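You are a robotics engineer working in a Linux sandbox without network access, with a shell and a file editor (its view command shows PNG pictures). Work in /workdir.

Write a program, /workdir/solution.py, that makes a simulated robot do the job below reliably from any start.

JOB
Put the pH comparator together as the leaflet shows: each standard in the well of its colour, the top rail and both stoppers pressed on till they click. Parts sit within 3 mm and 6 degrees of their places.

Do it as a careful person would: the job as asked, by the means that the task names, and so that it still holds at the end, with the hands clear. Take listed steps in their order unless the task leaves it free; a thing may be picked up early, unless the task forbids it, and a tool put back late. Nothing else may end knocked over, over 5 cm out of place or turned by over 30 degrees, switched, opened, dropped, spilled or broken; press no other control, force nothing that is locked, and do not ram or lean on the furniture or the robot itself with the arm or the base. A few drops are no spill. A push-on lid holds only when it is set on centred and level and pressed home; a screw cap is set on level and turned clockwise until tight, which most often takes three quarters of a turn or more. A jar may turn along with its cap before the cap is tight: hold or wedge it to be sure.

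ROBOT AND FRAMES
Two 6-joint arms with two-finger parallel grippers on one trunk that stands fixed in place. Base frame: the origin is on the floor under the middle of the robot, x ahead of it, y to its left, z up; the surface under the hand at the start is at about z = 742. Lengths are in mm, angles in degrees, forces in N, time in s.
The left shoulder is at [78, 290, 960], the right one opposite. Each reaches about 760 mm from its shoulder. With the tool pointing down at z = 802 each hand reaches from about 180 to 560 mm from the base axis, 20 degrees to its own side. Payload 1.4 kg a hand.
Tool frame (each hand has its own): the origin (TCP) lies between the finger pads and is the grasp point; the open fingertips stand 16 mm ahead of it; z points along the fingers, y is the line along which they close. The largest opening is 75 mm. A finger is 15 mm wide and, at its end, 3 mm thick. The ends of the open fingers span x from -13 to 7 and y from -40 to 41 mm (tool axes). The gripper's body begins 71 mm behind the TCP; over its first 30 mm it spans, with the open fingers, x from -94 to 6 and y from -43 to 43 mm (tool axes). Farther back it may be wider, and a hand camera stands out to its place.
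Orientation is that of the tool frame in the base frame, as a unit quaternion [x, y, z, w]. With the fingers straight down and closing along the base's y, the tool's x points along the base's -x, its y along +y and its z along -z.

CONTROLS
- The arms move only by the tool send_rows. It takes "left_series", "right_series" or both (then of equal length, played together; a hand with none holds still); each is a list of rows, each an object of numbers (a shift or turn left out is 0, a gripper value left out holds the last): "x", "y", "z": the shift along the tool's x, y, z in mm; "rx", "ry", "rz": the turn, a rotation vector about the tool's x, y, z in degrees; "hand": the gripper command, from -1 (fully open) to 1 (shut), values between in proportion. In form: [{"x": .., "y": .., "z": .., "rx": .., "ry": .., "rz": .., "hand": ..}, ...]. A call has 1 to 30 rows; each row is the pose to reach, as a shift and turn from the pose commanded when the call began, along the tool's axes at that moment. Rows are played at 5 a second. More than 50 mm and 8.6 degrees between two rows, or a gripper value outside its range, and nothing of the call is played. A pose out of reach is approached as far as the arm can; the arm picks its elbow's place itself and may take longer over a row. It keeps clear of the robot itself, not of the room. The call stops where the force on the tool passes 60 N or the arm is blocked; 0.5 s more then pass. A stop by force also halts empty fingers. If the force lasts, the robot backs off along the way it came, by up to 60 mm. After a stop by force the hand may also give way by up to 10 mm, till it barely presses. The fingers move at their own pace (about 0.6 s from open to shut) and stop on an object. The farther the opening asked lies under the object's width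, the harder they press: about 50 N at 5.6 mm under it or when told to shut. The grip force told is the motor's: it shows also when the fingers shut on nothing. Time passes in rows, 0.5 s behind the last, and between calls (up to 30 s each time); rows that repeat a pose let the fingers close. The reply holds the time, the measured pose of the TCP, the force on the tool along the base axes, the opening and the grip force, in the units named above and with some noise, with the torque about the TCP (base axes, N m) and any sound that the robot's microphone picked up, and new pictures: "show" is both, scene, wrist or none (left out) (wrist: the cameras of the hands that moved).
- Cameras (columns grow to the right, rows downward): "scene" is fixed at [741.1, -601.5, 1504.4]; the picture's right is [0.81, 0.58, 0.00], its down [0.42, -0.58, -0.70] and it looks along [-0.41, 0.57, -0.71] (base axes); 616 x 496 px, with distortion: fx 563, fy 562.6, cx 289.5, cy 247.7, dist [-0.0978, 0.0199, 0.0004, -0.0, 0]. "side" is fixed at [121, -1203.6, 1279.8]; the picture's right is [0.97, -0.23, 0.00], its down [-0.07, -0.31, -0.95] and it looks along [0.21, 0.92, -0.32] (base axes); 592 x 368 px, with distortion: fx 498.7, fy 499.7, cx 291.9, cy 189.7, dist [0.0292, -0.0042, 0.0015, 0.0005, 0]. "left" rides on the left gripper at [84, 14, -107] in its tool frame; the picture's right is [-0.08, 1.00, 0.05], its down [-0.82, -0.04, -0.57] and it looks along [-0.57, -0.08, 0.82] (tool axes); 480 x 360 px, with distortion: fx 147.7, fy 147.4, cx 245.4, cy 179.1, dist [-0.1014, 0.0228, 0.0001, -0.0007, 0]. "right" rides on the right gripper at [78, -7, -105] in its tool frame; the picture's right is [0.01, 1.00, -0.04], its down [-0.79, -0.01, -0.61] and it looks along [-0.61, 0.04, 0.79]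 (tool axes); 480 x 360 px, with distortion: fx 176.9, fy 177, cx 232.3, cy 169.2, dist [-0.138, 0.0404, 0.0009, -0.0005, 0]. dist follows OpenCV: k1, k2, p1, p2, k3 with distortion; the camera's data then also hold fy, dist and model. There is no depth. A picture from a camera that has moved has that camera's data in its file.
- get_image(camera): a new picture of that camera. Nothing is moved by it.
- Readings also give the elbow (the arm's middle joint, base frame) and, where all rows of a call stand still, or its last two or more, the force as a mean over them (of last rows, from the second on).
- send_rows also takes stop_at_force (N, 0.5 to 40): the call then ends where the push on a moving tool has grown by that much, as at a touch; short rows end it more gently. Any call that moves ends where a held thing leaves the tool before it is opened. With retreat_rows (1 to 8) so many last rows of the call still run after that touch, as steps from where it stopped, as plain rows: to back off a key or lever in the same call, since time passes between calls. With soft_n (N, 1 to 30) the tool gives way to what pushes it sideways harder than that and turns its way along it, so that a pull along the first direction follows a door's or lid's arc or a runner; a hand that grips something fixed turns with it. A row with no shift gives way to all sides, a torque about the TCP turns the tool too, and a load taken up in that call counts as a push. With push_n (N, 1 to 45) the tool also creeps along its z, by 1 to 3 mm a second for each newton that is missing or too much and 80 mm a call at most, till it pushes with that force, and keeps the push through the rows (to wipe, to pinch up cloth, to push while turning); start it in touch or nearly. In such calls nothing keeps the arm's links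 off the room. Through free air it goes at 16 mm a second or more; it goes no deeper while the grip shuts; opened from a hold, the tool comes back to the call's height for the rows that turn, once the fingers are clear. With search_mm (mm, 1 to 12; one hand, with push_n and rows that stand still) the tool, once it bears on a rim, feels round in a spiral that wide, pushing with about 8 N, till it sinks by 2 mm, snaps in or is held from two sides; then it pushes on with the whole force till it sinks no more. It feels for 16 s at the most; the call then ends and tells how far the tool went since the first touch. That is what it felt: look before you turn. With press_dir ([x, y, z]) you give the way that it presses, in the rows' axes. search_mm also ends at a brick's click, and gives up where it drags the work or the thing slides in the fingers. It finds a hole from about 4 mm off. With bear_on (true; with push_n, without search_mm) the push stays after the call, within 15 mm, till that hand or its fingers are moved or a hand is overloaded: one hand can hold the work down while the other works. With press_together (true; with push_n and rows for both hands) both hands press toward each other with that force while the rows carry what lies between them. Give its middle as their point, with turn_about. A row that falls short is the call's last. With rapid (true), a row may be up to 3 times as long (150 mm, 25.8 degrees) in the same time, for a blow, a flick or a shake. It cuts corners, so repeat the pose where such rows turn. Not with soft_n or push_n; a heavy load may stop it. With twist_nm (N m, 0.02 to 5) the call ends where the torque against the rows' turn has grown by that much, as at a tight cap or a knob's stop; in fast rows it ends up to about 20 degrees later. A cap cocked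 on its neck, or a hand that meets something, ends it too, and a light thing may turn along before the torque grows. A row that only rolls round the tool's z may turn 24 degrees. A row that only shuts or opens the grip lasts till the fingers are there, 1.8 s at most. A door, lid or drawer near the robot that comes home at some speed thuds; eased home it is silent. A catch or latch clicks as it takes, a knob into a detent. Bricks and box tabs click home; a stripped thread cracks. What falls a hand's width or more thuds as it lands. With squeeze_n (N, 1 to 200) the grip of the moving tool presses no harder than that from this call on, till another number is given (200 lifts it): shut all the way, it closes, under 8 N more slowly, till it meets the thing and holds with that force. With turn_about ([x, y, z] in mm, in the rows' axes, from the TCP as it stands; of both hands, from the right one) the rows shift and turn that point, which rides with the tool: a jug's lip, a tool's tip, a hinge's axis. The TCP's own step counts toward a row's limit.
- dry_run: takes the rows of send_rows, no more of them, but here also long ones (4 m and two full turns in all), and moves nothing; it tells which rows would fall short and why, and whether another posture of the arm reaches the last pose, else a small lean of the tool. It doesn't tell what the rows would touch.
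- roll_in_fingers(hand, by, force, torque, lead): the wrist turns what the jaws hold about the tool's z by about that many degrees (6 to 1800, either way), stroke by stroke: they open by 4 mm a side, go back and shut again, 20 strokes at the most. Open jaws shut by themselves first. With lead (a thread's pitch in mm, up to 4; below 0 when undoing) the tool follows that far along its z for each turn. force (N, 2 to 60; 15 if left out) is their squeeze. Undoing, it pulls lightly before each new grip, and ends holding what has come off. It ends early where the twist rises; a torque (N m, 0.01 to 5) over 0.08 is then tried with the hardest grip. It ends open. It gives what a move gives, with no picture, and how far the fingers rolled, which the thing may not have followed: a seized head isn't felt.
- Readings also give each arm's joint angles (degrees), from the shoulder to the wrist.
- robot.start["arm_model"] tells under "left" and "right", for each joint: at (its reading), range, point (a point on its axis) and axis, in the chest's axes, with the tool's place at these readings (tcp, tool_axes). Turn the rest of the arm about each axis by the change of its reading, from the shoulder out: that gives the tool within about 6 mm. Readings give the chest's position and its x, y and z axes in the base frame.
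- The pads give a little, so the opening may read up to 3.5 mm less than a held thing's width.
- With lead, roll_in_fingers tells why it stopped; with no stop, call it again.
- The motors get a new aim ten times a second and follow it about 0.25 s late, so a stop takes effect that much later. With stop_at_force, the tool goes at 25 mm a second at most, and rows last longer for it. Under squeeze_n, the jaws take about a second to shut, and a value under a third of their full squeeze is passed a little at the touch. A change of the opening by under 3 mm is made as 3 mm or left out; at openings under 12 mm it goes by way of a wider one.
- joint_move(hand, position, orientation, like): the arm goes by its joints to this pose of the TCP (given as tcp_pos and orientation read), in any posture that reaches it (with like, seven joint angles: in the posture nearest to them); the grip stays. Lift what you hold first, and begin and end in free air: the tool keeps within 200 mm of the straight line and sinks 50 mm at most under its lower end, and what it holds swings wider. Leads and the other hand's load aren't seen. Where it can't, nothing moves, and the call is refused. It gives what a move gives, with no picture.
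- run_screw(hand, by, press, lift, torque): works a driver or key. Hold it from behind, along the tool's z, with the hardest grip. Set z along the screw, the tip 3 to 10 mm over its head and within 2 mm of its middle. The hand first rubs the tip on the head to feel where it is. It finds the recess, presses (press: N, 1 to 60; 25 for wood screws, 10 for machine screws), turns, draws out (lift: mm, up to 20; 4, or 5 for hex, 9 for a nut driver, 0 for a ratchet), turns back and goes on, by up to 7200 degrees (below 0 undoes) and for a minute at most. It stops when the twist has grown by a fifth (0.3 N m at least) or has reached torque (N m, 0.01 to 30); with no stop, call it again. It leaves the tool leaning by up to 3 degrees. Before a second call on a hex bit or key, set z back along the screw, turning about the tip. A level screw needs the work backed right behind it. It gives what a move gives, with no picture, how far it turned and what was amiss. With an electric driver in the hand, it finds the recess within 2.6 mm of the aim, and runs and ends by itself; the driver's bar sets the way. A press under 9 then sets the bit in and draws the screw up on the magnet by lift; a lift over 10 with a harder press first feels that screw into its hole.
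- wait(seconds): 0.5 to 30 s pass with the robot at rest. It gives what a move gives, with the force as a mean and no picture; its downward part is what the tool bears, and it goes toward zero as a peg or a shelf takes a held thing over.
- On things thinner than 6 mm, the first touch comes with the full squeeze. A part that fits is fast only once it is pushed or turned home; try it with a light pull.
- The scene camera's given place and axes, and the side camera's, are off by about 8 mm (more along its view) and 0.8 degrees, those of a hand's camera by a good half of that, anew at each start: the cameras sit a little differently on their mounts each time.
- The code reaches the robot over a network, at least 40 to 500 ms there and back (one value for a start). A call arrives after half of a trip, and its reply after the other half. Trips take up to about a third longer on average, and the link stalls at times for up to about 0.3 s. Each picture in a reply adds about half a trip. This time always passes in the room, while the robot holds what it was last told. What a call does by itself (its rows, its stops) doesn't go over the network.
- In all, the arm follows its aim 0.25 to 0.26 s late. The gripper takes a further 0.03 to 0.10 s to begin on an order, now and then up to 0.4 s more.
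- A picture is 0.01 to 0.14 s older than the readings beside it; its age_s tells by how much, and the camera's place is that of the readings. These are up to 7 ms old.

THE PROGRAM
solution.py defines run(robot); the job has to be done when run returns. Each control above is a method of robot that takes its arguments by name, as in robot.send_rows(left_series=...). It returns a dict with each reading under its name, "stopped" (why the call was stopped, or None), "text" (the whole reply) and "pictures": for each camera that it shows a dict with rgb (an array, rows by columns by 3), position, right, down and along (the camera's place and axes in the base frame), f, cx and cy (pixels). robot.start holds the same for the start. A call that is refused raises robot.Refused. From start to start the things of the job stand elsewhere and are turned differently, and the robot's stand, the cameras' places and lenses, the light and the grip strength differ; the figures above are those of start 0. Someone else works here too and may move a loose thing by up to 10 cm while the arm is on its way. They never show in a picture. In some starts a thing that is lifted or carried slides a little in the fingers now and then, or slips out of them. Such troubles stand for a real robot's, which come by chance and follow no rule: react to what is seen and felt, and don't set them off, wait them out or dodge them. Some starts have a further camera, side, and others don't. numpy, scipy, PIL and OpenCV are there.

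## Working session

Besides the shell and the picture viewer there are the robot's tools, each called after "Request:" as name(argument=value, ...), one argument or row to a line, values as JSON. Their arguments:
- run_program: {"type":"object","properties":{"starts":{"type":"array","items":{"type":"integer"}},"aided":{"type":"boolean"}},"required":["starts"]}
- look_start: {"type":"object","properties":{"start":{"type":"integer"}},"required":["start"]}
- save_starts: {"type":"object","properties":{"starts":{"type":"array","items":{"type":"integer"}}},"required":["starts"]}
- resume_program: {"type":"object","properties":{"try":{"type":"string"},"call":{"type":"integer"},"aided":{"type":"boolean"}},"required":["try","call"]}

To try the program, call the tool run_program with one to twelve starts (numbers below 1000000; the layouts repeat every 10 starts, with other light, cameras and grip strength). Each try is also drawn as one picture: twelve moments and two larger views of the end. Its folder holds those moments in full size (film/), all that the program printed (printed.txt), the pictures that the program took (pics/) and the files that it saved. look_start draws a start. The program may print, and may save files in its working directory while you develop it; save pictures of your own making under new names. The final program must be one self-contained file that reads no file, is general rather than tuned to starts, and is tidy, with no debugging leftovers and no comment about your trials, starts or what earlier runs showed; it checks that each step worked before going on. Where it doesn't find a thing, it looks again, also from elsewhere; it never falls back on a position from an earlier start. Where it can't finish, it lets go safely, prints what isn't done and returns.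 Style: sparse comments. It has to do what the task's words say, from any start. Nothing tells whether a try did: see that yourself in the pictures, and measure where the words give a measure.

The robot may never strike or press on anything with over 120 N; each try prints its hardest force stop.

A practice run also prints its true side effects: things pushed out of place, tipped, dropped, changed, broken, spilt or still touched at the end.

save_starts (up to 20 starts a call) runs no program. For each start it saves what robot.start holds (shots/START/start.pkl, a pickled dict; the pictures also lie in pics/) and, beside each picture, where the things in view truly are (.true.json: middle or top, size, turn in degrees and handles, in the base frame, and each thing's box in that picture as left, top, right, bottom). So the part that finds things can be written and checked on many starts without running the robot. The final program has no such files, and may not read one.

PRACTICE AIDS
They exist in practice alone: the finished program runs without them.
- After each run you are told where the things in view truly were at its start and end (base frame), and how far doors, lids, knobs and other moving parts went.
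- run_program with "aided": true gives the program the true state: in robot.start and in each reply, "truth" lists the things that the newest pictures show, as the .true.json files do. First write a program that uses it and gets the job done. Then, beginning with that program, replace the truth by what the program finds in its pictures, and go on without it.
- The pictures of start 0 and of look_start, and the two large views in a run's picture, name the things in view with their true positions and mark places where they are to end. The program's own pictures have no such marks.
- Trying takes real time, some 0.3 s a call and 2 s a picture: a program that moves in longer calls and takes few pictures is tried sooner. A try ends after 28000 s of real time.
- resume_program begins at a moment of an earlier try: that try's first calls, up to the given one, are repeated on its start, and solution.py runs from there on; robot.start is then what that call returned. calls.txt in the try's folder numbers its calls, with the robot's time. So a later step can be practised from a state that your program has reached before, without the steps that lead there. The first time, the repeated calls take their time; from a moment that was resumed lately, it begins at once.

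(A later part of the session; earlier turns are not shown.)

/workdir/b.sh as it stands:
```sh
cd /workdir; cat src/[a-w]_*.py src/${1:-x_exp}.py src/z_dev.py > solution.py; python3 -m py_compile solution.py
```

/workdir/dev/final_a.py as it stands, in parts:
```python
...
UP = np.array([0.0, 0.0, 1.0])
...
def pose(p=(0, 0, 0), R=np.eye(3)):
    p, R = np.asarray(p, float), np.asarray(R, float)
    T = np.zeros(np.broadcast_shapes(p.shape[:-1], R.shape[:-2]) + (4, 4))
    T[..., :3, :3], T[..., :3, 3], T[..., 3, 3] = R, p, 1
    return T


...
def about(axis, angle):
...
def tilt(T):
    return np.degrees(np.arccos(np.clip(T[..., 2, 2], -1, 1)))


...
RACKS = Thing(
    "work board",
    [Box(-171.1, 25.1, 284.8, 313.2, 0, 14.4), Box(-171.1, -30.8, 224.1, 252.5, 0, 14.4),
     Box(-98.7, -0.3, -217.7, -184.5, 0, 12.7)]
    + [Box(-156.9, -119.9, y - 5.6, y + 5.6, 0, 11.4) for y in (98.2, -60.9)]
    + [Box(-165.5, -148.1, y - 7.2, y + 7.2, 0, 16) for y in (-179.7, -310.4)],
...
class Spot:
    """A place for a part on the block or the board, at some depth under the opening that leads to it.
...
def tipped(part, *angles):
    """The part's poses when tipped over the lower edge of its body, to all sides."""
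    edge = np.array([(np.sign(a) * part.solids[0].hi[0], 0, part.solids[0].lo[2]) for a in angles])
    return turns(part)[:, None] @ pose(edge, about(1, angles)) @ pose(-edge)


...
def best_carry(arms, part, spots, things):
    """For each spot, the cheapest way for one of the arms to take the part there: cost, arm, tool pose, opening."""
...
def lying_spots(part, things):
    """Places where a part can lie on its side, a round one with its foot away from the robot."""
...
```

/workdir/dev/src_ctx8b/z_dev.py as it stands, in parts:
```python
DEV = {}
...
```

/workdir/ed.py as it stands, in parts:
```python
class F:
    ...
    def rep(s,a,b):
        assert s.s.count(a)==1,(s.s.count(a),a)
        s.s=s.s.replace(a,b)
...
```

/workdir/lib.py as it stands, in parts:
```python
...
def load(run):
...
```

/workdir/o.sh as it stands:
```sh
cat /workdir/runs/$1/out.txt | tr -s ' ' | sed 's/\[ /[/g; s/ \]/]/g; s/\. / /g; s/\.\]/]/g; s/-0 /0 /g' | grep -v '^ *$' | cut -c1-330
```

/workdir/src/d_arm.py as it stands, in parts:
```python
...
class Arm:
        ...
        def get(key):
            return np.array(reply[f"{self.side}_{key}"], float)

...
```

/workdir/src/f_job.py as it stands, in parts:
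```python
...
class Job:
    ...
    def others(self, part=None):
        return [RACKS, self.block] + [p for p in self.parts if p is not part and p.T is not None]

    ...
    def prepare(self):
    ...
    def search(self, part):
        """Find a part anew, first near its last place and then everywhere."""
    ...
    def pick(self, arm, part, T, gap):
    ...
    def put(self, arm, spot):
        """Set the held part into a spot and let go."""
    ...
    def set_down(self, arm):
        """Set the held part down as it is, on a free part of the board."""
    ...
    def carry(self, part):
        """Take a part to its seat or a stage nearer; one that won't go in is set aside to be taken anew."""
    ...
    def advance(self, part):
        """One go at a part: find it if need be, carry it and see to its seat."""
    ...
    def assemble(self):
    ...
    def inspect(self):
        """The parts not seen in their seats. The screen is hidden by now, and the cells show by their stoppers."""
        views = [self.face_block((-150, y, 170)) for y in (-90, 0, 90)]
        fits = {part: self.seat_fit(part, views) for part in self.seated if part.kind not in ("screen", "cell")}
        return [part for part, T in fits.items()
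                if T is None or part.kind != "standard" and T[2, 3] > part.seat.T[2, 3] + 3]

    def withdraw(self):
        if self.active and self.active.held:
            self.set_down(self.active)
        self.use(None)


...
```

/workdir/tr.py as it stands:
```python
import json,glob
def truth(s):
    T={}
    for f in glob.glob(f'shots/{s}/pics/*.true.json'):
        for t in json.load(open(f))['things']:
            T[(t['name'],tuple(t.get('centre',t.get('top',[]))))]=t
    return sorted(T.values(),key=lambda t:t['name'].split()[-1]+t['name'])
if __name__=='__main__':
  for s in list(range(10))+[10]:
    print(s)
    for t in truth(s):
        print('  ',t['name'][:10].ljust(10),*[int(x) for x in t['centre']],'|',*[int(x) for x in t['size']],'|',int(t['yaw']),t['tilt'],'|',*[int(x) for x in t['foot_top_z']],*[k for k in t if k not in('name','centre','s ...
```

```bash
cd /workdir && sed -n 60,242p src/c_wfind.py
```

```text
        toward = eye * [1, thing.round, 0]
        toward /= norm(toward) + 1e-9
        if z >= thing.height or toward @ eye > 0.3 * norm(eye):
            X = apply(thing.T, [z * UP + toward * thing.radius * (z < thing.height)])
            found += list(view.sample(view.project(X))[view.sees(X, others)])
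    return cv2.cvtColor(np.float32([[np.median(found or [(0, 0, 0)], axis=0)]]), cv2.COLOR_RGB2HSV)[0, 0]


def slid_by(view, standard):
    """How much lower than it is thought to be a standard's coloured body is seen to begin under its cap."""
    toward, slides = apply(inv(standard.T), view.eye) * [1, 1, 0], np.arange(0, 24, 0.5)
    X = np.outer(standard.solids[0].z1 - slides, UP) + standard.radius * toward / norm(toward)
    rgb = view.sample(view.project(apply(standard.T, X)))
    tint = np.minimum(hue_strength(rgb, HUES[standard.name.split()[0]]) / (rgb.max(-1) + 12), 0.3)
    return slides[np.cumsum((0.15 - tint) * (rgb.max(-1) > 35)).argmax()]


def graduation(views, cell, z):
    """How clearly a thin line shows round a cell at height z."""
    E, found = circle(z * UP, cell.radius, 24), [0]
    X, along = apply(cell.T, E[:, :3]), E[:, 3:] @ cell.T[:3, :3].T
    for view in views:
        u, n = view.across(X, along)
        ridge = abs(2 * view.sample(u) - view.sample(u + 1.2 * n) - view.sample(u - 1.2 * n)).mean(1)
        found += list(ridge[view.clear(u) & ~cell.hides(view.eye, X, -0.2)])
    return np.mean(found)


def upper_face(rail):
    """A frame in the middle of the rail's uppermost face with z out of it, and half of that face's width."""
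    half = rail.half_width(UP)
    extents = np.array([half, rail.radius] * 2)
    faces = rail.T @ pose((rail.height - half) * UP, about(1, (0, 90, 180, 270))) @ pose(np.outer(extents, UP))
    k = faces[:, 2, 2].argmax()
    return faces[k], extents[k - 1]


def blemishes(rail, views, others):
    """How clearly edges run across and along the rail's uppermost face, which in its true pose has none."""
    face, half = upper_face(rail)
    X = apply(face, grid(np.linspace(-1, 1, 7) * (half - 5), np.linspace(-119, 119, 240), (0,)).T).reshape(7, -1, 3)
    worst = []
    for k, facing in enumerate((0.2, 0.6)):
        seen = np.array([view.sees(X, others) & ((view.eye - X) @ face[:3, 2] > facing * norm(view.eye - X, axis=-1))
                         for view in views])
        edges = seen * [view.contrast(*view.across(X, face[:3, k])) for view in views]
        worst.append((edges.sum((0, k + 1)) / (seen.sum((0, k + 1)) + 1)).max())
    return np.array(worst)


def rail_likeness(rail, views, others):
    """Credit for the rail showing a plain face, being sunk into nothing and, once rolled over, showing its pins."""
    body, *pins = (apply(rail.T, solid.edges(UP, 3)[:, :3]) for solid in rail.solids)
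    X = np.concatenate([body, *pins])
    ground = TABLE_Z * (BOARD.distance(X * [1, 1, 0]) > 0)
    sunk = max((ground - X[:, 2]).max(), *(-thing.distance(body).min() for thing in others))
    credit = -0.03 * max(0, sunk - 2) - 0.4 * np.maximum(blemishes(rail, views, others) - (0.3, 0.18), 0).sum()
    if tilt(rail.T) > 70:
        found = [0.4]
        for view in views:
            E = seen_edges(view, rail, others)
            E = E[apply(inv(rail.T), E[:, :3])[:, 2] < 7]
            found += list(view.contrast(*view.across(E[:, :3], E[:, 3:])))
        credit += 0.5 * (np.mean(found) - 0.45)
    return credit


def likeness(part, views, others):
    """Credit for a round part showing one even colour in all views and, for a cell, its green tint and its mark."""
    def green(rgb):
        return rgb @ (-1, 1.6, -0.6) / (rgb.mean(-1) + 10)

    X = apply(part.T, grid((-3, 3), (-3, 3), np.linspace(11, max(0.6 * part.height, 15), 4)).T)
    lights, tints = [], []
    for view in views:
        rgb = view.sample(view.project(X))[view.sees(X, others)]
        lights += list(rgb.mean(1))
        tints += list(green(rgb) - np.median(green(view.image[::8, ::8][view.mask[::8, ::8] == 0])))
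    credit = -0.0015 * max(0, np.ptp(np.percentile(lights or [0, 255], (15, 85))) - 60)
    if part.kind == "cell":
        upper, lower = (max(graduation(views, part, z + dz) for dz in (-0.8, 0, 0.8))
                        for z in (33.8, part.height - 33.8))
        credit += 1.5 * np.clip(np.percentile(tints or [0], 25), -0.04, 0.05) + 0.005 * np.clip(upper - lower, -8, 8)
    return credit


def looks_right(part, views, others):
    """Whether the colours and marks at the part's pose are the part's own."""
    top = part.height - 5 * (tilt(part.T) > 30)
    (hue, tint, light), side = (colour(views, part, z, others) for z in (top, 0.65 * part.height))
    if part.kind == "rail":
        along = [colour(views, part.at(part.T @ pose(0.8 * p - 3 * UP)), part.height, others)
                 for p in np.linspace(*part.feet, 5)]
        return sum(0 < light < 135 and tint * light < 16 + 0.12 * light for _, tint, light in along) >= 2
    if part.kind == "bottle":
        return tint > 0.3 and abs(wrap(hue)) < 25
    return tint < 0.26 and light > 115 and (part.kind != "standard" or side[1] > 0.33)


def sort_standards(parts):
    """Share out the poses found among the standards so that the hues seen there fit best."""
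    found = [(part.T, part.hue) for part in parts if part.T is not None]
    misfit = wrap(np.subtract.outer([hue for _, hue in found], [HUES[part.name.split()[0]] for part in parts]))
    for part in parts:
        part.T = None
    for i, j in zip(*linear_sum_assignment(np.minimum(misfit ** 2, 40 ** 2))):
        if abs(misfit[i, j]) < 25:
            parts[j].T, parts[j].hue = found[i]


def is_free(part, things):
    """Whether the other things leave room for a part in its pose."""
    core = apply(part.T, np.outer(np.linspace(13 if part.round else 0.8 * part.height, 0.8 * part.height, 6), UP))
    return all(t.distance(core if t.kind in SHAPES else core[-1]).min() > min(part.radius, 6) - 1
               and (tilt(part.T) < 60 or t.distance(apply(part.T, part.feet)).min() > -3) for t in things)


def attitudes(part, fallen):
    """The ways in which a part may rest: its poses over the ground and its top outline, with its height and yaws."""
    r, l, h = part.solids[-1 if part.round else 0].hi
    outline, yaws = (circle(0, r, 64), [0]) if part.round else (rectangle(-r, r, -l, l, 0, 1), range(0, 180, 2))
    ways = [([pose()], outline, h, yaws)]
    half = part.half_width(UP)
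    lying = pose(R=about(2, np.arange(0, 360, 30))) @ pose(part.radius * UP, about(1, 90)) @ pose((half - h) * UP)
    if fallen and part.kind == "stopper":
        ways.append(([pose(h * UP, about(1, 180)), *lying], outline, h - part.solids[0].hi[2], yaws))
    elif fallen:
        flank = rectangle(-half, half, -part.length, part.length, 0, 1)
        ways.append((lying[::6], flank, part.radius * (2 - part.round), range(0, 180, 5 if part.round else 2)))
    if fallen and part.kind == "rail":
        # On its back, or propped on its pins and an edge.
        rolled = pose(np.outer((half, 11, 11, 12, 12), UP), about(1, (180, 58, -58, 35, -35))) @ pose((half - h) * UP)
        ways.append((rolled, outline, 2 * half, yaws))
    return ways


def rough_poses(part, views, things, xs, ys, fallen):
    """Where the part's outline shows: (score, axes, pose in them, doubt along and about them)."""
    grounds = [0, TABLE_Z] + fallen * [7.5, 14.4, 22, *PERCHES.get(part.kind, ())]
    rim = BOARD.distance(np.stack(np.broadcast_arrays(xs[:, None], ys, TABLE_Z / 2), -1))
    for (poses, outline, height, yaws), ground in itertools.product(attitudes(part, fallen), grounds):
        z, allowed = ground + 1.5 * (part.kind == "rail"), rim < 3 if ground >= 0 else (rim > -3) | (not part.round)
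        peaks = outline_peaks(edge_map(views, z + height, xs, ys), outline, yaws, allowed)
        for score, i, j, yaw in peaks[:30 if part.round else 4]:
            axes = pose((xs[i], ys[j], z), about(2, yaw))
            if ground >= 0 and score < 0.25:
                continue
            spine = np.linspace(*apply(axes, part.feet), 9)
            if ground > 0 and min(thing.distance(spine).min() for thing in things) > 25:
                continue
            for rest in poses:
                propped = abs(rest[2, 2]) < 0.5 and ground > 0
                doubt = {"screen": (3, 5, 0.5, 0.3, 0, 2), "rail": (3, 5, 3, 1, 10 * (20 < tilt(rest) < 80), 2)}
                doubt = doubt.get(part.kind, (3, 3, 4 * propped, 0, 8 * propped, 10))
                yield score * (0.7 if ground > 0 else 1), axes, rest, doubt
    if fallen and part.round:
        # It may also lean in the mouth of its seat or in a socket that is too wide for it.
        sockets = HOLDER_SOCKETS + [(apply(part.seat.base.T, c), r) for c, r in BLOCK_SOCKETS]
        mouths = [(apply(part.seat.T, part.seat.depth * UP), 0)] + [(c, 8) for c, r in sockets if r > part.radius + 1]
        for (mouth, sunk), yaw, lean in itertools.product(mouths, range(0, 360, 30), (15, 30, 45)):
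            rest = pose(R=about(1, lean)) @ pose(-sunk * UP)
            yield 0.35, pose(mouth - 3 * UP, about(2, yaw)), rest, (2, 2, 3, 8, 8, 0)


def candidates(part, views, things, xs, ys, fallen):
    """Poses at which the views may show the part: (merit, pose, the views that show it best), the best first."""
    found = []
    for score, axes, rest, doubt in rough_poses(part, views, things, xs, ys, fallen):
        guess = part.at(axes @ rest)
        showing = [view for view in views if view.clear(view.project(guess.middle))]
        near = sorted(showing, key=lambda view: norm(view.eye - guess.middle))[:6]
        if near and is_free(guess, things) and (not part.round or looks_right(guess, near, things)):
            guess.T, support = fit_pose(guess, near, things, doubt, (3, 3, 2, 2)[bool(tilt(rest) < 1):], axes)
            if support > 0.15 and part.round and 5 < tilt(rest) < 60:
                guess.T, support = fit_pose(guess, near, things, doubt)
            if support > 0.15 and is_free(guess, things) and looks_right(guess, near, things):
                refuted = sum(norm((T - guess.T)[:3, 3]) < 12 and T[:3, 2] @ guess.T[:3, 2] > 0.8 for T in part.refuted)
                judge = likeness if part.round else rail_likeness
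                credit = 0 if part.kind == "screen" else judge(guess, near, things)
                found.append((support * score ** 0.3 + credit - 0.07 * refuted, guess.T, near))
    return sorted(found, key=lambda f: -f[0])
```

```bash
cd /workdir && cat > e.py <<'E'
from ed import F
with F('e_plan') as f:
    f.rep('''        beds = ((-138.4, 19, 11.4), 0), ((-40, 175, 6), 90), ((-40, -155, 6), 90)
        places = [(p, yaw + turned) for p, yaw in beds for turned in (0, 180) if part.kind == "rail"]
''','''        places = [(p, yaw + turned) for p, yaw in BEDS for turned in (0, 180) if part.kind == "rail"]
''')
    f.rep('''MIDDLE = np.array([-100, 0, 0])
''','''MIDDLE = np.array([-100, 0, 0])
# Where on its rests or the racks the rail can lie on its side with room under it for a finger, and its yaw there.
BEDS = [((-138.4, 19, 11.4), 0), ((-100, 268, 14.4), 0), ((-145, 268, 14.4), 0),
        ((-5, 299, 14.4), 90), ((-145, 238.3, 14.4), 90)]
''')
E
python3 e.py && sh b.sh x_exp && cat src/z_dev.py | head -60
```

```text
DEV = {}
main = globals().get("main", run)


def run(robot):
    import pickle, traceback, time
    np.set_printoptions(suppress=True, precision=2, linewidth=220, legacy='1.25')
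    for c in ("scene", "left", "right"):
        if c not in robot.start["pictures"]:
            o = robot.wait(seconds=0.5)
            robot.start.update({k: v for k, v in o.items() if k not in ("pictures", "truth")})
            robot.start["pictures"].update(robot.get_image(camera=c)["pictures"])
    log = [("start", {}, robot.start)]

    class Spy:
        start, Refused = robot.start, robot.Refused

        def __getattr__(self, name):
            def call(**k):
                o = getattr(robot, name)(**k)
                log.append((name, k, o))
                ex = [l for l in o['text'].split('\n') if l and not l.startswith(('left', 'right', 'chest', 'clock', 'stops so far', 'stopped'))]
                if name != 'get_image' and (ex or o['stopped']): print('<<', len(log) - 1, name, (o['stopped'] or '')[:75], *ex, '>>')
                return o
            return call
    DEV['log'] = log
    views, moves = [], []
    look, send = Arm.look, Arm.send

    def spy_look(self, *a, **k):
        v = look(self, *a, **k)
        v.index = len(log) - 1
        views.append(dict(i=len(log) - 1, side=self.side, T=v.T, tool=v.tool, q=self.q, lag=self.lag, x=self.x, gap=self.gap, support=v.support, kit=self.kit, model=self.tool, bracket=self.bracket,
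                          held=self.held and self.held.name, grip=self.grip, block=a[0].T, parts={p.name: p.T for p in a[1]}))
        return v

    def spy_send(self, commands, *a, **k):
        q0 = self.q
        o = send(self, commands, *a, **k)
        moves.append(dict(i=len(log) - 1, side=self.side, q0=q0, cmd=np.array(commands), q=self.q, loads=self.linkage.loads(self.q), synced=self.synced, tool=self.tool, force=self.force))
        return o
    Arm.look, Arm.send = spy_look, spy_send
    t0 = time.process_time()
    import contextlib
    with open('out.txt', 'w') as fh:
        try:
            with contextlib.redirect_stdout(fh):
                main(Spy())
        except BaseException:
            fh.write(traceback.format_exc())
            print(traceback.format_exc()[-130:])
    print(DEV.get('summary', ''), end=' ')
    print('cpu', round(time.process_time() - t0), 'pics', len(views))
    pickle.dump(dict(log=log, views=views, moves=moves, notes=DEV.get('notes')), open("log.pkl", "wb"))
```

Request:
run_program(
  starts=[8,4,0,6],
  aided=true,
)

```text
start 8: the program ran to its end; ended at 359 s after 103 calls; force stops 0; side effects: none; picture: runs/042_start8/film.png
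truly, at the start (base frame, mm): green standard middle [327.0, 181.0, 770.0], turned -56.0 degrees; purple standard middle [384.0, 240.0, 770.0], turned -79.0 degrees; orange standard middle [381.0, 202.0, 770.0], turned 115.0 degrees; blue standard middle [495.0, 237.0, 770.0], turned -127.0 degrees; red standard middle [440.0, 238.0, 770.0], turned 7.0 degrees; teal standard middle [329.0, 241.0, 770.0], turned 31.0 degrees; yellow standard middle [438.0, 178.0, 770.0], turned 2.0 degrees; opal screen middle [316.0, -298.0, 769.0], turned 89.0 degrees; comparator cell middle [522.0, -360.0, 766.0], turned 114.0 degrees; comparator cell middle [352.0, -267.0, 766.0], turned 4.0 degrees; indicator bottle middle [378.0, -491.0, 761.0], turned -137.0 degrees; top rail middle [340.0, -37.0, 755.0], turned 89.0 degrees; cell stopper middle [414.0, -346.0, 751.0], turned -151.0 degrees; cell stopper middle [307.0, -48.0, 751.0], turned 30.0 degrees; comparator block middle [461.0, -59.0, 775.0], turned -91.0 degrees; brown work board middle [437.0, -58.0, 746.0], turned -91.0 degrees
truly, at the end (base frame, mm): green standard middle [327.0, 181.0, 770.0], turned -56.0 degrees; purple standard middle [384.0, 240.0, 770.0], turned -79.0 degrees; orange standard middle [381.0, 202.0, 770.0], turned 115.0 degrees; blue standard middle [495.0, 237.0, 770.0], turned -127.0 degrees; red standard middle [440.0, 238.0, 770.0], turned 7.0 degrees; teal standard middle [329.0, 241.0, 770.0], turned 31.0 degrees; yellow standard middle [438.0, 178.0, 770.0], turned 2.0 degrees; opal screen middle [316.0, -298.0, 769.0], turned 89.0 degrees; comparator cell middle [522.0, -360.0, 766.0], turned 114.0 degrees; comparator cell middle [352.0, -267.0, 766.0], turned 4.0 degrees;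 indicator bottle middle [378.0, -491.0, 761.0], turned -137.0 degrees; top rail middle [340.0, -37.0, 755.0], turned 89.0 degrees; cell stopper middle [414.0, -346.0, 751.0], turned -151.0 degrees; cell stopper middle [307.0, -48.0, 751.0], turned 30.0 degrees
 'at least two-dimensional' % a.ndim)
numpy.linalg.LinAlgError: 0-dimensional array given. Array must be at least two-dimensional

 cpu 79 pics 37

start 4: the program ran to its end; ended at 309 s after 98 calls; force stops 0; side effects: none; picture: runs/042_start4/film.png
truly, at the start (base frame, mm): green standard middle [379.0, 254.0, 768.0], turned 15.0 degrees; purple standard middle [419.0, 327.0, 768.0], turned -93.0 degrees; orange standard middle [323.0, 240.0, 768.0], turned 67.0 degrees; blue standard middle [364.0, 314.0, 768.0], turned 87.0 degrees; red standard middle [251.0, 262.0, 768.0], turned 76.0 degrees; teal standard middle [268.0, 226.0, 768.0], turned 75.0 degrees; yellow standard middle [308.0, 300.0, 768.0], turned 163.0 degrees; opal screen middle [403.0, -250.0, 767.0], turned 100.0 degrees; comparator cell middle [369.0, -128.0, 763.0], turned 130.0 degrees; comparator cell middle [532.0, -214.0, 763.0], turned 61.0 degrees; indicator bottle middle [591.0, -258.0, 766.0], turned -95.0 degrees; top rail middle [308.0, 72.0, 751.0], turned -68.0 degrees; cell stopper middle [408.0, -385.0, 740.0], turned -42.0 degrees; cell stopper middle [308.0, -151.0, 740.0], turned -133.0 degrees; brown work board middle [442.0, 20.0, 743.0], turned -76.0 degrees; comparator block middle [466.0, 26.0, 772.0], turned -76.0 degrees
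truly, at the end (base frame, mm): green standard middle [379.0, 254.0, 768.0], turned 15.0 degrees; purple standard middle [419.0, 327.0, 768.0], turned -93.0 degrees; orange standard middle [323.0, 240.0, 768.0], turned 67.0 degrees; blue standard middle [364.0, 314.0, 768.0], turned 87.0 degrees; red standard middle [251.0, 262.0, 768.0], turned 76.0 degrees; teal standard middle [268.0, 226.0, 768.0], turned 75.0 degrees; yellow standard middle [308.0, 300.0, 768.0], turned 163.0 degrees; opal screen middle [403.0, -250.0, 767.0], turned 100.0 degrees; comparator cell middle [369.0, -128.0, 763.0], turned 130.0 degrees; comparator cell middle [532.0, -214.0, 763.0], turned 61.0 degrees; indicator bottle middle [591.0, -258.0, 766.0], turned -95.0 degrees; top rail middle [308.0, 72.0, 751.0], turned -68.0 degrees; cell stopper middle [408.0, -385.0, 740.0], turned -42.0 degrees; cell stopper middle [308.0, -151.0, 740.0], turned -133.0 degrees
 'at least two-dimensional' % a.ndim)
numpy.linalg.LinAlgError: 0-dimensional array given. Array must be at least two-dimensional

 cpu 77 pics 37

start 0: the program ran to its end; ended at 329 s after 99 calls; force stops 0; side effects: none; picture: runs/042_start0/film.png
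truly, at the start (base frame, mm): green standard middle [468.0, 286.0, 780.0], turned -167.0 degrees; purple standard middle [301.0, 206.0, 780.0], turned 159.0 degrees; orange standard middle [352.0, 274.0, 780.0], turned -172.0 degrees; blue standard middle [295.0, 268.0, 780.0], turned -149.0 degrees; red standard middle [417.0, 218.0, 780.0], turned 113.0 degrees; teal standard middle [407.0, 254.0, 780.0], turned 72.0 degrees; yellow standard middle [359.0, 212.0, 780.0], turned 149.0 degrees; opal screen middle [332.0, -287.0, 779.0], turned -81.0 degrees; comparator cell middle [510.0, -260.0, 775.0], turned -117.0 degrees; comparator cell middle [464.0, -303.0, 775.0], turned -138.0 degrees; indicator bottle middle [545.0, -316.0, 778.0], turned 158.0 degrees; top rail middle [342.0, -24.0, 764.0], turned -86.0 degrees; cell stopper middle [365.0, -193.0, 760.0], turned -65.0 degrees; cell stopper middle [382.0, -99.0, 760.0], turned 8.0 degrees; brown work board middle [446.0, -28.0, 755.0], turned -84.0 degrees; comparator block middle [472.0, -25.0, 785.0], turned -84.0 degrees
truly, at the end (base frame, mm): green standard middle [468.0, 286.0, 780.0], turned -167.0 degrees; purple standard middle [301.0, 206.0, 780.0], turned 159.0 degrees; orange standard middle [352.0, 274.0, 780.0], turned -172.0 degrees; blue standard middle [295.0, 268.0, 780.0], turned -149.0 degrees; red standard middle [417.0, 218.0, 780.0], turned 113.0 degrees; teal standard middle [407.0, 254.0, 780.0], turned 72.0 degrees; yellow standard middle [359.0, 212.0, 780.0], turned 149.0 degrees; opal screen middle [332.0, -287.0, 779.0], turned -81.0 degrees; comparator cell middle [510.0, -260.0, 775.0], turned -117.0 degrees; comparator cell middle [464.0, -303.0, 775.0], turned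 -138.0 degrees; indicator bottle middle [545.0, -316.0, 778.0], turned 158.0 degrees; top rail middle [342.0, -24.0, 764.0], turned -86.0 degrees; cell stopper middle [365.0, -193.0, 760.0], turned -65.0 degrees; cell stopper middle [382.0, -99.0, 760.0], turned 8.0 degrees
 'at least two-dimensional' % a.ndim)
numpy.linalg.LinAlgError: 0-dimensional array given. Array must be at least two-dimensional

 cpu 70 pics 37

start 6: the program ran to its end; ended at 1299 s after 410 calls; force stops 0; side effects: none; picture: runs/042_start6/film.png
truly, at the start (base frame, mm): green standard middle [330.0, 269.0, 782.0], turned -92.0 degrees; purple standard middle [356.0, 233.0, 782.0], turned -80.0 degrees; orange standard middle [288.0, 195.0, 782.0], turned -154.0 degrees; blue standard middle [288.0, 284.0, 782.0], turned 19.0 degrees; red standard middle [411.0, 215.0, 782.0], turned 111.0 degrees; teal standard middle [459.0, 315.0, 782.0], turned 42.0 degrees; yellow standard middle [402.0, 305.0, 782.0], turned 64.0 degrees; opal screen middle [381.0, -255.0, 781.0], turned 95.0 degrees; comparator cell middle [433.0, -367.0, 777.0], turned -125.0 degrees; comparator cell middle [563.0, -254.0, 777.0], turned 128.0 degrees; indicator bottle middle [472.0, -406.0, 772.0], turned 41.0 degrees; top rail middle [348.0, -6.0, 765.0], turned 107.0 degrees; cell stopper middle [512.0, -152.0, 761.0], turned 18.0 degrees; cell stopper middle [412.0, -235.0, 761.0], turned 15.0 degrees; brown work board middle [462.0, 3.0, 757.0], turned -80.0 degrees; comparator block middle [486.0, 7.0, 786.0], turned -80.0 degrees
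truly, at the end (base frame, mm): green standard middle [330.0, 269.0, 782.0], turned -92.0 degrees; purple standard middle [356.0, 233.0, 782.0], turned -80.0 degrees; orange standard middle [288.0, 195.0, 782.0], turned -154.0 degrees; blue standard middle [288.0, 284.0, 782.0], turned 19.0 degrees; red standard middle [411.0, 215.0, 782.0], turned 111.0 degrees; teal standard middle [459.0, 315.0, 782.0], turned 42.0 degrees; yellow standard middle [402.0, 305.0, 782.0], turned 64.0 degrees; opal screen middle [381.0, -255.0, 781.0], turned 95.0 degrees; comparator cell middle [433.0, -367.0, 777.0], turned -125.0 degrees; comparator cell middle [563.0, -254.0, 777.0], turned 128.0 degrees; indicator bottle middle [472.0, -406.0, 772.0], turned 41.0 degrees; top rail middle [375.0, 6.0, 765.0], turned 98.0 degrees; cell stopper middle [512.0, -152.0, 761.0], turned 18.0 degrees; cell stopper middle [412.0, -235.0, 761.0], turned 15.0 degrees
 cpu 455 pics 103
```

```bash
cd /workdir && sh o.sh 042_start8 | tail -12 | cut -c1-160; sh o.sh 042_start6 | grep -E 'LAY|TRUTH|found|!!' | cut -c1-120 | tr '\n' '|'; cat > src/x_exp.py <<'E'

def main(robot):
    job = Job(robot); DEV['job'] = job
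    job.prepare()
    for part in job.parts[:8]:
        for k in range(8):
            if part not in job.seated:
                job.advance(part)
        part.T = part.seat.T
        for arm in job.arms: arm.shunned = []
    print('EXPERIMENT')
    part = job.parts[8]; n = 0
    flip = pose(28.9 * UP, about(1, 180))
    def to(spots):
        ways = best_carry(job.arms, part, spots, job.others(part)); k = np.argmin([w[0] for w in ways])
        c, arm, T, gap = ways[k]
        print('LAY', round(c), spots[k].T[:3, 3])
        if c == np.inf: return job.carry(part)
        job.pick(arm, part, T, gap)
        try: job.put(arm, spots[k])
        except Setback as e:
            print('!!', e)
            if arm.held: job.set_down(arm)
        job.search(part)
    for k in range(10):
        try:
            if tilt(part.T) < 30:
                n += 1
                if n == 4: break
                spots = lying_spots(part, job.others(part))
                to(spots if n == 1 else spots[2:6] if n == 2 else spots[6:])
                if n % 2 and 70 < tilt(part.T) < 110:
                    to([Spot(RACKS, pose((-138.4, y, 2.7)), 0, tipped(part, -44, -36, 0, 36, 44) @ flip, flip) for y in (19, -5, 42)])
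            else:
                job.carry(part)
        except Setback as e:
            print('!!', e); job.search(part)
        print('TRUTH', [(t['centre'], t['tilt']) for l in DEV['log'][-8:] for t in l[2].get('truth') or [] if 'rail' in t['name']][-1:])
    print('REST')
    job.assemble()
    print([p.name for p in job.inspect() + job.silent])
    job.withdraw()
    DEV['summary'] = 'END'
E
sh b.sh x_exp
```

```text
 job.pick(arm, part, T, gap)
 ~~~~~~~~^^^^^^^^^^^^^^^^^^^
 File "solution.py", line 1578, in pick
 arm.grip = inv(T) @ part.T
 ~~~^^^
 _assert_stacked_square(a)
 ~~~~~~~~~~~~~~~~~~~~~~^^^
 raise LinAlgError('%d-dimensional array given Array must be '
 'at least two-dimensional' % a.ndim)
numpy.linalg.LinAlgError: 0-dimensional array given Array must be at least two-dimensional
LAY 23.361147245487675|!! left hand: out of reach|found [-127 17 14] 0 -182|TRUTH [([370.0, 3.0, 765.0], 0)]|LAY 23.354433136421957| lean 65 4.2 2.9 1.8 !! left hand: out of reach|found [-127 18 14] 0 -182|TRUTH [([370.0, 4.0, 765.0], 0)]|LAY 23.339670391715583| lean 65 4.6 1.8 !! left hand: out of reach|found [-124 17 14] 0 -187|TRUTH [([374.0, 5.0, 765.0], 0)]|LAY 23.371579753667785| lean 65 5.0 1.9 !! left hand: out of reach|found [-130 18 14] 0 -181|TRUTH [([367.0, 4.0, 765.0], 0)]|LAY 23.312838799454042| lean 65 4.7 1.5 !! left hand: out of reach|found [-129 20 14] 0 0|TRUTH [([368.0, 7.0, 765.0], 0)]|LAY 23.300409279027857|!! left hand: out of reach|found [-127 18 14] 0 -182|TRUTH [([370.0, 5.0, 765.0], 0)]|LAY 23.329253759692495| lean 65 4.7 1.4 !! left hand: out of reach|found [-123 20 13] 0 2|TRUTH [([374.0, 7.0, 765.0], 0)]|LAY 23.254968455950987| lean 65 4.6 2.2 1.3 !! left hand: out of reach|found [-127 18 14] 0 -182|TRUTH [([371.0, 5.0, 765.0], 0)]|LAY 23.28350620937474|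 in hand [0 0.9 0.4 0.4 -1.6 0.2] 0.54 0.6 2.6 0.4 at [0.2 0.2 3.2 -0.1 0.2 3.8] !! left hand: out of reach|found [-123 19 14] 0 -182|TRUTH [([375.0, 6.0, 765.0], 0)]|
```

Request:
run_program(
  starts=[8,4,0,3],
  aided=true,
)

```text
start 8: the program ran to its end; ended at 3502 s after 1056 calls; force stops 0; side effects: none; picture: runs/043_start8/film.png
truly, at the start (base frame, mm): green standard middle [327.0, 181.0, 770.0], turned -56.0 degrees; purple standard middle [384.0, 240.0, 770.0], turned -79.0 degrees; orange standard middle [381.0, 202.0, 770.0], turned 115.0 degrees; blue standard middle [495.0, 237.0, 770.0], turned -127.0 degrees; red standard middle [440.0, 238.0, 770.0], turned 7.0 degrees; teal standard middle [329.0, 241.0, 770.0], turned 31.0 degrees; yellow standard middle [438.0, 178.0, 770.0], turned 2.0 degrees; opal screen middle [316.0, -298.0, 769.0], turned 89.0 degrees; comparator cell middle [522.0, -360.0, 766.0], turned 114.0 degrees; comparator cell middle [352.0, -267.0, 766.0], turned 4.0 degrees; indicator bottle middle [378.0, -491.0, 761.0], turned -137.0 degrees; top rail middle [340.0, -37.0, 755.0], turned 89.0 degrees; cell stopper middle [414.0, -346.0, 751.0], turned -151.0 degrees; cell stopper middle [307.0, -48.0, 751.0], turned 30.0 degrees; comparator block middle [461.0, -59.0, 775.0], turned -91.0 degrees; brown work board middle [437.0, -58.0, 746.0], turned -91.0 degrees
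truly, at the end (base frame, mm): green standard middle [477.0, -60.0, 778.0], turned -117.0 degrees; purple standard middle [474.0, -148.0, 778.0], turned -149.0 degrees; orange standard middle [479.0, 0.0, 778.0], turned 145.0 degrees; blue standard middle [475.0, -119.0, 778.0], turned -127.0 degrees; red standard middle [480.0, 29.0, 778.0], turned 26.0 degrees; teal standard middle [476.0, -90.0, 778.0], turned 90.0 degrees; yellow standard middle [478.0, -30.0, 778.0], turned 21.0 degrees; opal screen middle [492.0, -60.0, 777.0], turned 88.0 degrees; comparator cell middle [522.0, -360.0, 766.0], turned 114.0 degrees; comparator cell middle [353.0, -267.0, 766.0], turned 4.0 degrees; indicator bottle middle [378.0, -491.0, 761.0], turned -137.0 degrees; top rail middle [345.0, -37.0, 763.0], turned -91.0 degrees; cell stopper middle [414.0, -346.0, 751.0], turned -151.0 degrees; cell stopper middle [307.0, -48.0, 751.0], turned 30.0 degrees; brown work board middle [437.0, -58.0, 746.0], turned -91.0 degrees; comparator block middle [461.0, -59.0, 775.0], turned -92.0 degrees
ne 1845, in assemble
    raise Trouble(f"the {part.name} couldn't be put in")
<run_path>.Trouble: the top rail couldn't be put in

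 cpu 1296 pics 255

start 4: the program ran to its end; ended at 2187 s after 735 calls; force stops 0; side effects: none; picture: runs/043_start4/film.png
truly, at the start (base frame, mm): green standard middle [379.0, 254.0, 768.0], turned 15.0 degrees; purple standard middle [419.0, 327.0, 768.0], turned -93.0 degrees; orange standard middle [323.0, 240.0, 768.0], turned 67.0 degrees; blue standard middle [364.0, 314.0, 768.0], turned 87.0 degrees; red standard middle [251.0, 262.0, 768.0], turned 76.0 degrees; teal standard middle [268.0, 226.0, 768.0], turned 75.0 degrees; yellow standard middle [308.0, 300.0, 768.0], turned 163.0 degrees; opal screen middle [403.0, -250.0, 767.0], turned 100.0 degrees; comparator cell middle [369.0, -128.0, 763.0], turned 130.0 degrees; comparator cell middle [532.0, -214.0, 763.0], turned 61.0 degrees; indicator bottle middle [591.0, -258.0, 766.0], turned -95.0 degrees; top rail middle [308.0, 72.0, 751.0], turned -68.0 degrees; cell stopper middle [408.0, -385.0, 740.0], turned -42.0 degrees; cell stopper middle [308.0, -151.0, 740.0], turned -133.0 degrees; brown work board middle [442.0, 20.0, 743.0], turned -76.0 degrees; comparator block middle [466.0, 26.0, 772.0], turned -76.0 degrees
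truly, at the end (base frame, mm): green standard middle [481.0, 29.0, 775.0], turned 45.0 degrees; purple standard middle [503.0, -60.0, 775.0], turned -112.0 degrees; orange standard middle [467.0, 88.0, 775.0], turned 137.0 degrees; blue standard middle [496.0, -31.0, 775.0], turned 76.0 degrees; red standard middle [458.0, 117.0, 775.0], turned 165.0 degrees; teal standard middle [488.0, 0.0, 775.0], turned 4.0 degrees; yellow standard middle [473.0, 58.0, 775.0], turned 123.0 degrees; opal screen middle [497.0, 32.0, 774.0], turned 104.0 degrees; comparator cell middle [369.0, -128.0, 763.0], turned 130.0 degrees; comparator cell middle [532.0, -214.0, 763.0], turned 61.0 degrees; indicator bottle middle [591.0, -258.0, 766.0], turned -95.0 degrees; top rail middle [557.0, 336.0, 741.0], turned -77.0 degrees; cell stopper middle [408.0, -385.0, 740.0], turned -42.0 degrees; cell stopper middle [308.0, -151.0, 740.0], turned -133.0 degrees; comparator leaflet middle [745.0, 155.0, 863.0], turned -77.0 degrees; comparator block middle [465.0, 25.0, 772.0], turned -76.0 degrees
545, in search
    raise Trouble(f"the {part.name} is nowhere to be seen")
<run_path>.Trouble: the top rail is nowhere to be seen

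 cpu 1063 pics 244

start 0: the program ran to its end; ended at 1855 s after 607 calls; force stops 0; side effects: pc rail is still touched; picture: runs/043_start0/film.png
truly, at the start (base frame, mm): green standard middle [468.0, 286.0, 780.0], turned -167.0 degrees; purple standard middle [301.0, 206.0, 780.0], turned 159.0 degrees; orange standard middle [352.0, 274.0, 780.0], turned -172.0 degrees; blue standard middle [295.0, 268.0, 780.0], turned -149.0 degrees; red standard middle [417.0, 218.0, 780.0], turned 113.0 degrees; teal standard middle [407.0, 254.0, 780.0], turned 72.0 degrees; yellow standard middle [359.0, 212.0, 780.0], turned 149.0 degrees; opal screen middle [332.0, -287.0, 779.0], turned -81.0 degrees; comparator cell middle [510.0, -260.0, 775.0], turned -117.0 degrees; comparator cell middle [464.0, -303.0, 775.0], turned -138.0 degrees; indicator bottle middle [545.0, -316.0, 778.0], turned 158.0 degrees; top rail middle [342.0, -24.0, 764.0], turned -86.0 degrees; cell stopper middle [365.0, -193.0, 760.0], turned -65.0 degrees; cell stopper middle [382.0, -99.0, 760.0], turned 8.0 degrees; brown work board middle [446.0, -28.0, 755.0], turned -84.0 degrees; comparator block middle [472.0, -25.0, 785.0], turned -84.0 degrees
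truly, at the end (base frame, mm): green standard middle [488.0, -24.0, 788.0], turned -158.0 degrees; purple standard middle [497.0, -116.0, 788.0], turned 89.0 degrees; orange standard middle [482.0, 38.0, 788.0], turned -133.0 degrees; blue standard middle [494.0, -85.0, 788.0], turned 151.0 degrees; red standard middle [479.0, 69.0, 788.0], turned 152.0 degrees; teal standard middle [491.0, -55.0, 788.0], turned 93.0 degrees; yellow standard middle [485.0, 7.0, 788.0], turned -161.0 degrees; opal screen middle [503.0, -22.0, 787.0], turned 96.0 degrees; comparator cell middle [510.0, -260.0, 775.0], turned -117.0 degrees; comparator cell middle [464.0, -303.0, 775.0], turned -138.0 degrees; indicator bottle middle [545.0, -316.0, 778.0], turned 158.0 degrees; top rail middle [461.0, -648.0, 882.0], turned 137.0 degrees; cell stopper middle [365.0, -193.0, 760.0], turned -65.0 degrees; cell stopper middle [382.0, -99.0, 760.0], turned 8.0 degrees
e 1444, in view_from
    raise Trouble("no hand gets to where it can look")
<run_path>.Trouble: no hand gets to where it can look

 cpu 523 pics 180

start 3: the program ran to its end; ended at 2164 s after 794 calls; force stops 0; side effects: none; picture: runs/043_start3/film.png
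truly, at the start (base frame, mm): green standard middle [438.0, 276.0, 782.0], turned 120.0 degrees; purple standard middle [562.0, 246.0, 782.0], turned -86.0 degrees; orange standard middle [558.0, 306.0, 782.0], turned -140.0 degrees; blue standard middle [604.0, 336.0, 782.0], turned 45.0 degrees; red standard middle [486.0, 323.0, 782.0], turned -20.0 degrees; teal standard middle [496.0, 266.0, 782.0], turned -31.0 degrees; yellow standard middle [451.0, 239.0, 782.0], turned 77.0 degrees; opal screen middle [490.0, -255.0, 781.0], turned 107.0 degrees; comparator cell middle [543.0, -324.0, 777.0], turned 74.0 degrees; comparator cell middle [440.0, -342.0, 770.0], turned 47.0 degrees; indicator bottle middle [630.0, -398.0, 773.0], turned 150.0 degrees; top rail middle [501.0, 215.0, 760.0], turned 6.0 degrees; cell stopper middle [526.0, -164.0, 762.0], turned 165.0 degrees; cell stopper middle [425.0, -122.0, 755.0], turned -49.0 degrees
truly, at the end (base frame, mm): green standard middle [624.0, 13.0, 789.0], turned 120.0 degrees; purple standard middle [629.0, -75.0, 789.0], turned -136.0 degrees; orange standard middle [619.0, 72.0, 789.0], turned -142.0 degrees; blue standard middle [627.0, -46.0, 789.0], turned 38.0 degrees; red standard middle [618.0, 102.0, 789.0], turned -20.0 degrees; teal standard middle [625.0, -17.0, 789.0], turned -41.0 degrees; yellow standard middle [621.0, 42.0, 789.0], turned 78.0 degrees; opal screen middle [638.0, 15.0, 788.0], turned -86.0 degrees; comparator cell middle [583.0, 25.0, 785.0], turned 113.0 degrees; comparator cell middle [579.0, 84.0, 785.0], turned 97.0 degrees; indicator bottle middle [588.0, -56.0, 787.0], turned 179.0 degrees; top rail middle [623.0, 13.0, 821.0], turned 94.0 degrees; cell stopper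 middle [583.0, 25.0, 811.0], turned -161.0 degrees; cell stopper middle [579.0, 84.0, 811.0], turned -69.0 degrees
END cpu 522 pics 185
```

```bash
cd /workdir && for s in 8 4 0 3; do echo "=== $s"; sh o.sh 043_start$s | sed -n '/EXPERIMENT/,$p' | grep -oE '(LAY|TRUTH|found|!!|top rail|REST|<<|lean [0-9]+|[a-z]+ hand:).*' | cut -c1-75 | sed -E 's/(lean [0-9]+).*/\1/; s/(relay).*/\1/' | head -70 | tr '\n' '|'; echo; done
```

```text
=== 8
LAY 18 [-5 299 14.4]|lean 72|found [-4 299 23] 90 -268|LAY 26 [-138.4 42 2.7]|!! it can't be lined up with its place|found [-169 194 10] 90 -268|TRUTH [([315.0, 137.0, 751.0], 90)]|top rail right 15 47 relay|!! it can't be lined up with its place|!! it can't be lined up with its place|!! it can't be lined up with its place|!! it can't be lined up with its place|lean 90|found [-134 22 21] 90 -180|TRUTH [([345.0, -34.0, 763.0], 90)]|top rail right 8 45 relay|!! it can't be lined up with its place|!! it can't be lined up with its place|!! it can't be lined up with its place|!! it can't be lined up with its place|lean 90|found [-134 19 21] 90 -180|TRUTH [([345.0, -37.0, 763.0], 90)]|top rail right 8 45 relay|!! it can't be lined up with its place|!! it can't be lined up with its place|!! it can't be lined up with its place|!! it can't be lined up with its place|lean 90|found [-135 19 21] 90 -180|TRUTH [([344.0, -37.0, 763.0], 90)]|top rail right 8 45 relay|!! it can't be lined up with its place|!! it can't be lined up with its place|!! it can't be lined up with its place|!! it can't be lined up with its place|lean 90|found [-134 18 22] 90 -180|TRUTH [([345.0, -38.0, 763.0], 90)]|top rail right 8 45 relay|!! it can't be lined up with its place|!! it can't be lined up with its place|!! it can't be lined up with its place|!! it can't be lined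 up with its place|lean 90|found [-136 20 21] 90 -179|TRUTH [([343.0, -36.0, 763.0], 90)]|top rail right 8 45 relay|!! it can't be lined up with its place|!! it can't be lined up with its place|!! it can't be lined up with its place|!! it can't be lined up with its place|lean 90|found [-134 19 21] 90 -180|TRUTH [([345.0, -37.0, 763.0], 90)]|top rail right 8 45 relay|!! it can't be lined up with its place|!! it can't be lined up with its place|!! it can't be lined up with its place|!! it can't be lined up with its place|lean 90|found [-133 20 21] 90 -180|TRUTH [([346.0, -36.0, 763.0], 90)]|top rail right 8 45 relay|!! it can't be lined up with its place|!! it can't be lined up with its place|!! it can't be lined up with its place|!! it can't be lined up with its place|lean 90|found [-133 17 21] 90 -180|
=== 4
LAY 18 [-5 299 14.4]|!! it isn't where it was|found [-164 82 11] 90 -176|TRUTH [([300.0, 70.0, 748.0], 90)]|top rail left 33 43 relay|lean 36|found [-137 17 14] 0 0|TRUTH [([342.0, 13.0, 751.0], 0)]|LAY 28 [-100 268 14.4]|lean 65|found [-32 5 28] 57 0|TRUTH [([557.0, 336.0, 741.0], 180)]|top rail left 45 47 relay|!!', e); job.search(part)|top rail is nowhere to be seen|
=== 0
LAY 18 [-5 299 14.4]|lean 72|found [-7 299 24] 90 -269|LAY 25 [-138.4 -5 2.7]|!! it can't be lined up with its place|found [-47 148 10] 90 -269|TRUTH [([424.0, 124.0, 760.0], 90)]|top rail left 39 44 relay|found [-21 210 10] 90 -269|TRUTH [([445.0, 190.0, 760.0], 90)]|top rail left 39 44 relay|lean 36|found [-136 -6 14] 0 1|TRUTH [([348.0, -44.0, 764.0], 0)]|LAY 28 [-100 268 14.4]|lean 65|!! right hand: out of reach|!! right hand: out of reach|right hand: out of reach|right hand: out of reach|!!', e); job.search(part)|
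=== 3
LAY 27 [-145 238.3 14.4]|lean 72|found [-143 239 24] 90 -270|LAY 22 [-138.4 -5 2.7]|!! it can't be lined up with its place|found [-170 190 9] 90 -270|TRUTH [([443.0, 190.0, 762.0], 90)]|top rail left 10 58 relay|lean 36|found [-138 39 13] 0 0|TRUTH [([483.0, 43.0, 766.0], 0)]|LAY 21 [-145 268 14.4]|lean 72|found [-144 265 24] 90 -174|TRUTH [([463.0, 266.0, 777.0], 90)]|top rail left 10 58 relay|lean 36|found [-139 42 13] 0 0|TRUTH [([482.0, 46.0, 766.0], 0)]|LAY 19 [-145 238.3 14.4]|!! it wasn't between the fingers|found [-80 8 7] 90 -6|TRUTH [([541.0, 16.0, 762.0], 90)]|top rail right 33 58 relay|lean 36|found [-135 42 12] 0 4|TRUTH [([485.0, 45.0, 766.0], 0)]|REST|top rail left 33 19 0.6 check [-1.4 -0.1 -0.3] 0.42 0.61 1.3 0.3 gap 17.6 o|lean 18|<< 636 send_rows heard: snap >>|lean 0|lean 0|lean 0|<< 725 send_rows heard: snap >>|lean 0|<< 756 send_rows heard: snap >>|lean 0|
```

```bash
cd /workdir && sh o.sh 043_start0 | sed -n '/LAY 28/,$p' | head -20 | cut -c1-260; sh o.sh 043_start4 | sed -n '/LAY 28/,$p' | head -12 | cut -c1-260; cat > t.py <<'E'
from lib import *
for r in('043_start0','042_start6'):
    L=pickle.load(open(f'runs/{r}/log.pkl','rb')); n=0
    for i,(nm,k,o) in enumerate(L['log']):
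        if 'out of reach' in o.get('text',''):
            n+=1
            if n<5:
                side='left' if 'left_series' in k or k.get('hand')=='left' else 'right'
                print(i,nm,[l for l in o['text'].split('\n') if 'reach' in l],o[side+'_tcp_pos'],o[side+'_joint angles'],o[side+'_elbow'],o[side+'_finger_gap'])
print(L['log'][0][2]['arm_model']['left']['range'])
E
python3 t.py | cut -c1-420
```

```text
LAY 28 [-100 268 14.4]
1.4 check [-0.1 -0.2 -0] 0.79 0.62 0.4 gap 18.6 off [0 0.4 -0.8]
 lean 65 6.9 2.0 
 in hand [0.4 -0.1 0.8 0.1 -0.3 -0.1] 0.67 0.5 !! right hand: out of reach
!! right hand: out of reach
the right hand can't get there
the right hand can't get there
the right hand can't get there
the right hand can't get there
the right hand can't get there
the right hand can't get there
the right hand can't get there
the right hand can't get there
the right hand can't get there
the right hand can't get there
the right hand can't get there
the right hand can't get there
Traceback (most recent call last):
 File "solution.py", line 1902, in to
 try: job.put(arm, spots[k])
LAY 28 [-100 268 14.4]
0.6 check [0 0 0.2] 0.78 0.63 1.2 gap 18.0 off [0.4 0 -1.4]
 lean 65 6.0 3.4 2.7 1.9 !! right hand: out of reach
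found [-32 5 28] 57 0
TRUTH [([557.0, 336.0, 741.0], 180)]
top rail left 45 47 relay 1.7 check [0.2 0 -0] 0.32 0.67 1.1 !! it wasn't between the fingers
Traceback (most recent call last):
 File "solution.py", line 1917, in main
 job.carry(part)
 ~~~~~~~~~^^^^^^
 File "solution.py", line 1706, in carry
 self.pick(arm, part, T, gap)
580 send_rows ["right hand out of reach, approached as far as the arm can: row 6 (row 6: the arm would meet the robot's body; short by 5.0 mm and 1.0 degrees)"] [347.9, 162.7, 796.3] [70.6, 53.0, 0.0, 108.1, -44.0, 121.1, -58.0] [137.1, -82.0, 1119.0] 18.6
583 send_rows ["right hand out of reach, approached as far as the arm can: row 16 (row 16: the arm would meet the robot's body; short by 6.0 mm and 0.0 degrees)"] [377.1, -33.9, 786.7] [51.1, 44.0, 0.0, 148.5, -77.2, 103.8, -68.1] [188.2, -142.0, 1150.1] 18.6
122 send_rows ["left hand out of reach, approached as far as the arm can: row 1 (row 1: the arm would meet the robot's body; short by 14.0 mm and 1.0 degrees)"] [351.3, -45.4, 786.5] [69.7, 49.6, 0.0, 115.4, -31.5, 144.9, -42.6] [137.0, 93.1, 1131.1] 31.8
154 send_rows ["left hand out of reach, approached as far as the arm can: row 8 (row 8: the arm would meet the robot's body; short by 4.0 mm and 0.0 degrees)"] [349.3, -47.2, 804.7] [70.0, 46.0, 0.0, 116.1, -28.4, 144.8, -42.6] [132.1, 103.1, 1142.9] 18.7
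186 send_rows ["left hand out of reach, approached as far as the arm can: row 7 (row 7: the arm would meet the robot's body; short by 4.0 mm and 0.0 degrees)"] [348.2, -46.5, 803.0] [70.0, 45.9, 0.0, 116.2, -27.7, 144.4, -42.5] [132.1, 103.0, 1144.1] 18.7
218 send_rows ["left hand out of reach, approached as far as the arm can: row 8 (row 8: the arm would meet the robot's body; short by 4.0 mm and 0.0 degrees)"] [349.2, -47.7, 802.0] [69.9, 46.3, 0.0, 115.7, -27.7, 144.5, -41.8] [131.9, 101.9, 1141.8] 18.7
[[-148.0, 173.0], [-88.0, 118.0], [0.0, 0.0], [2.0, 175.0], [-88.0, 88.0], [2.0, 178.0], [-118.0, 118.0]]
```

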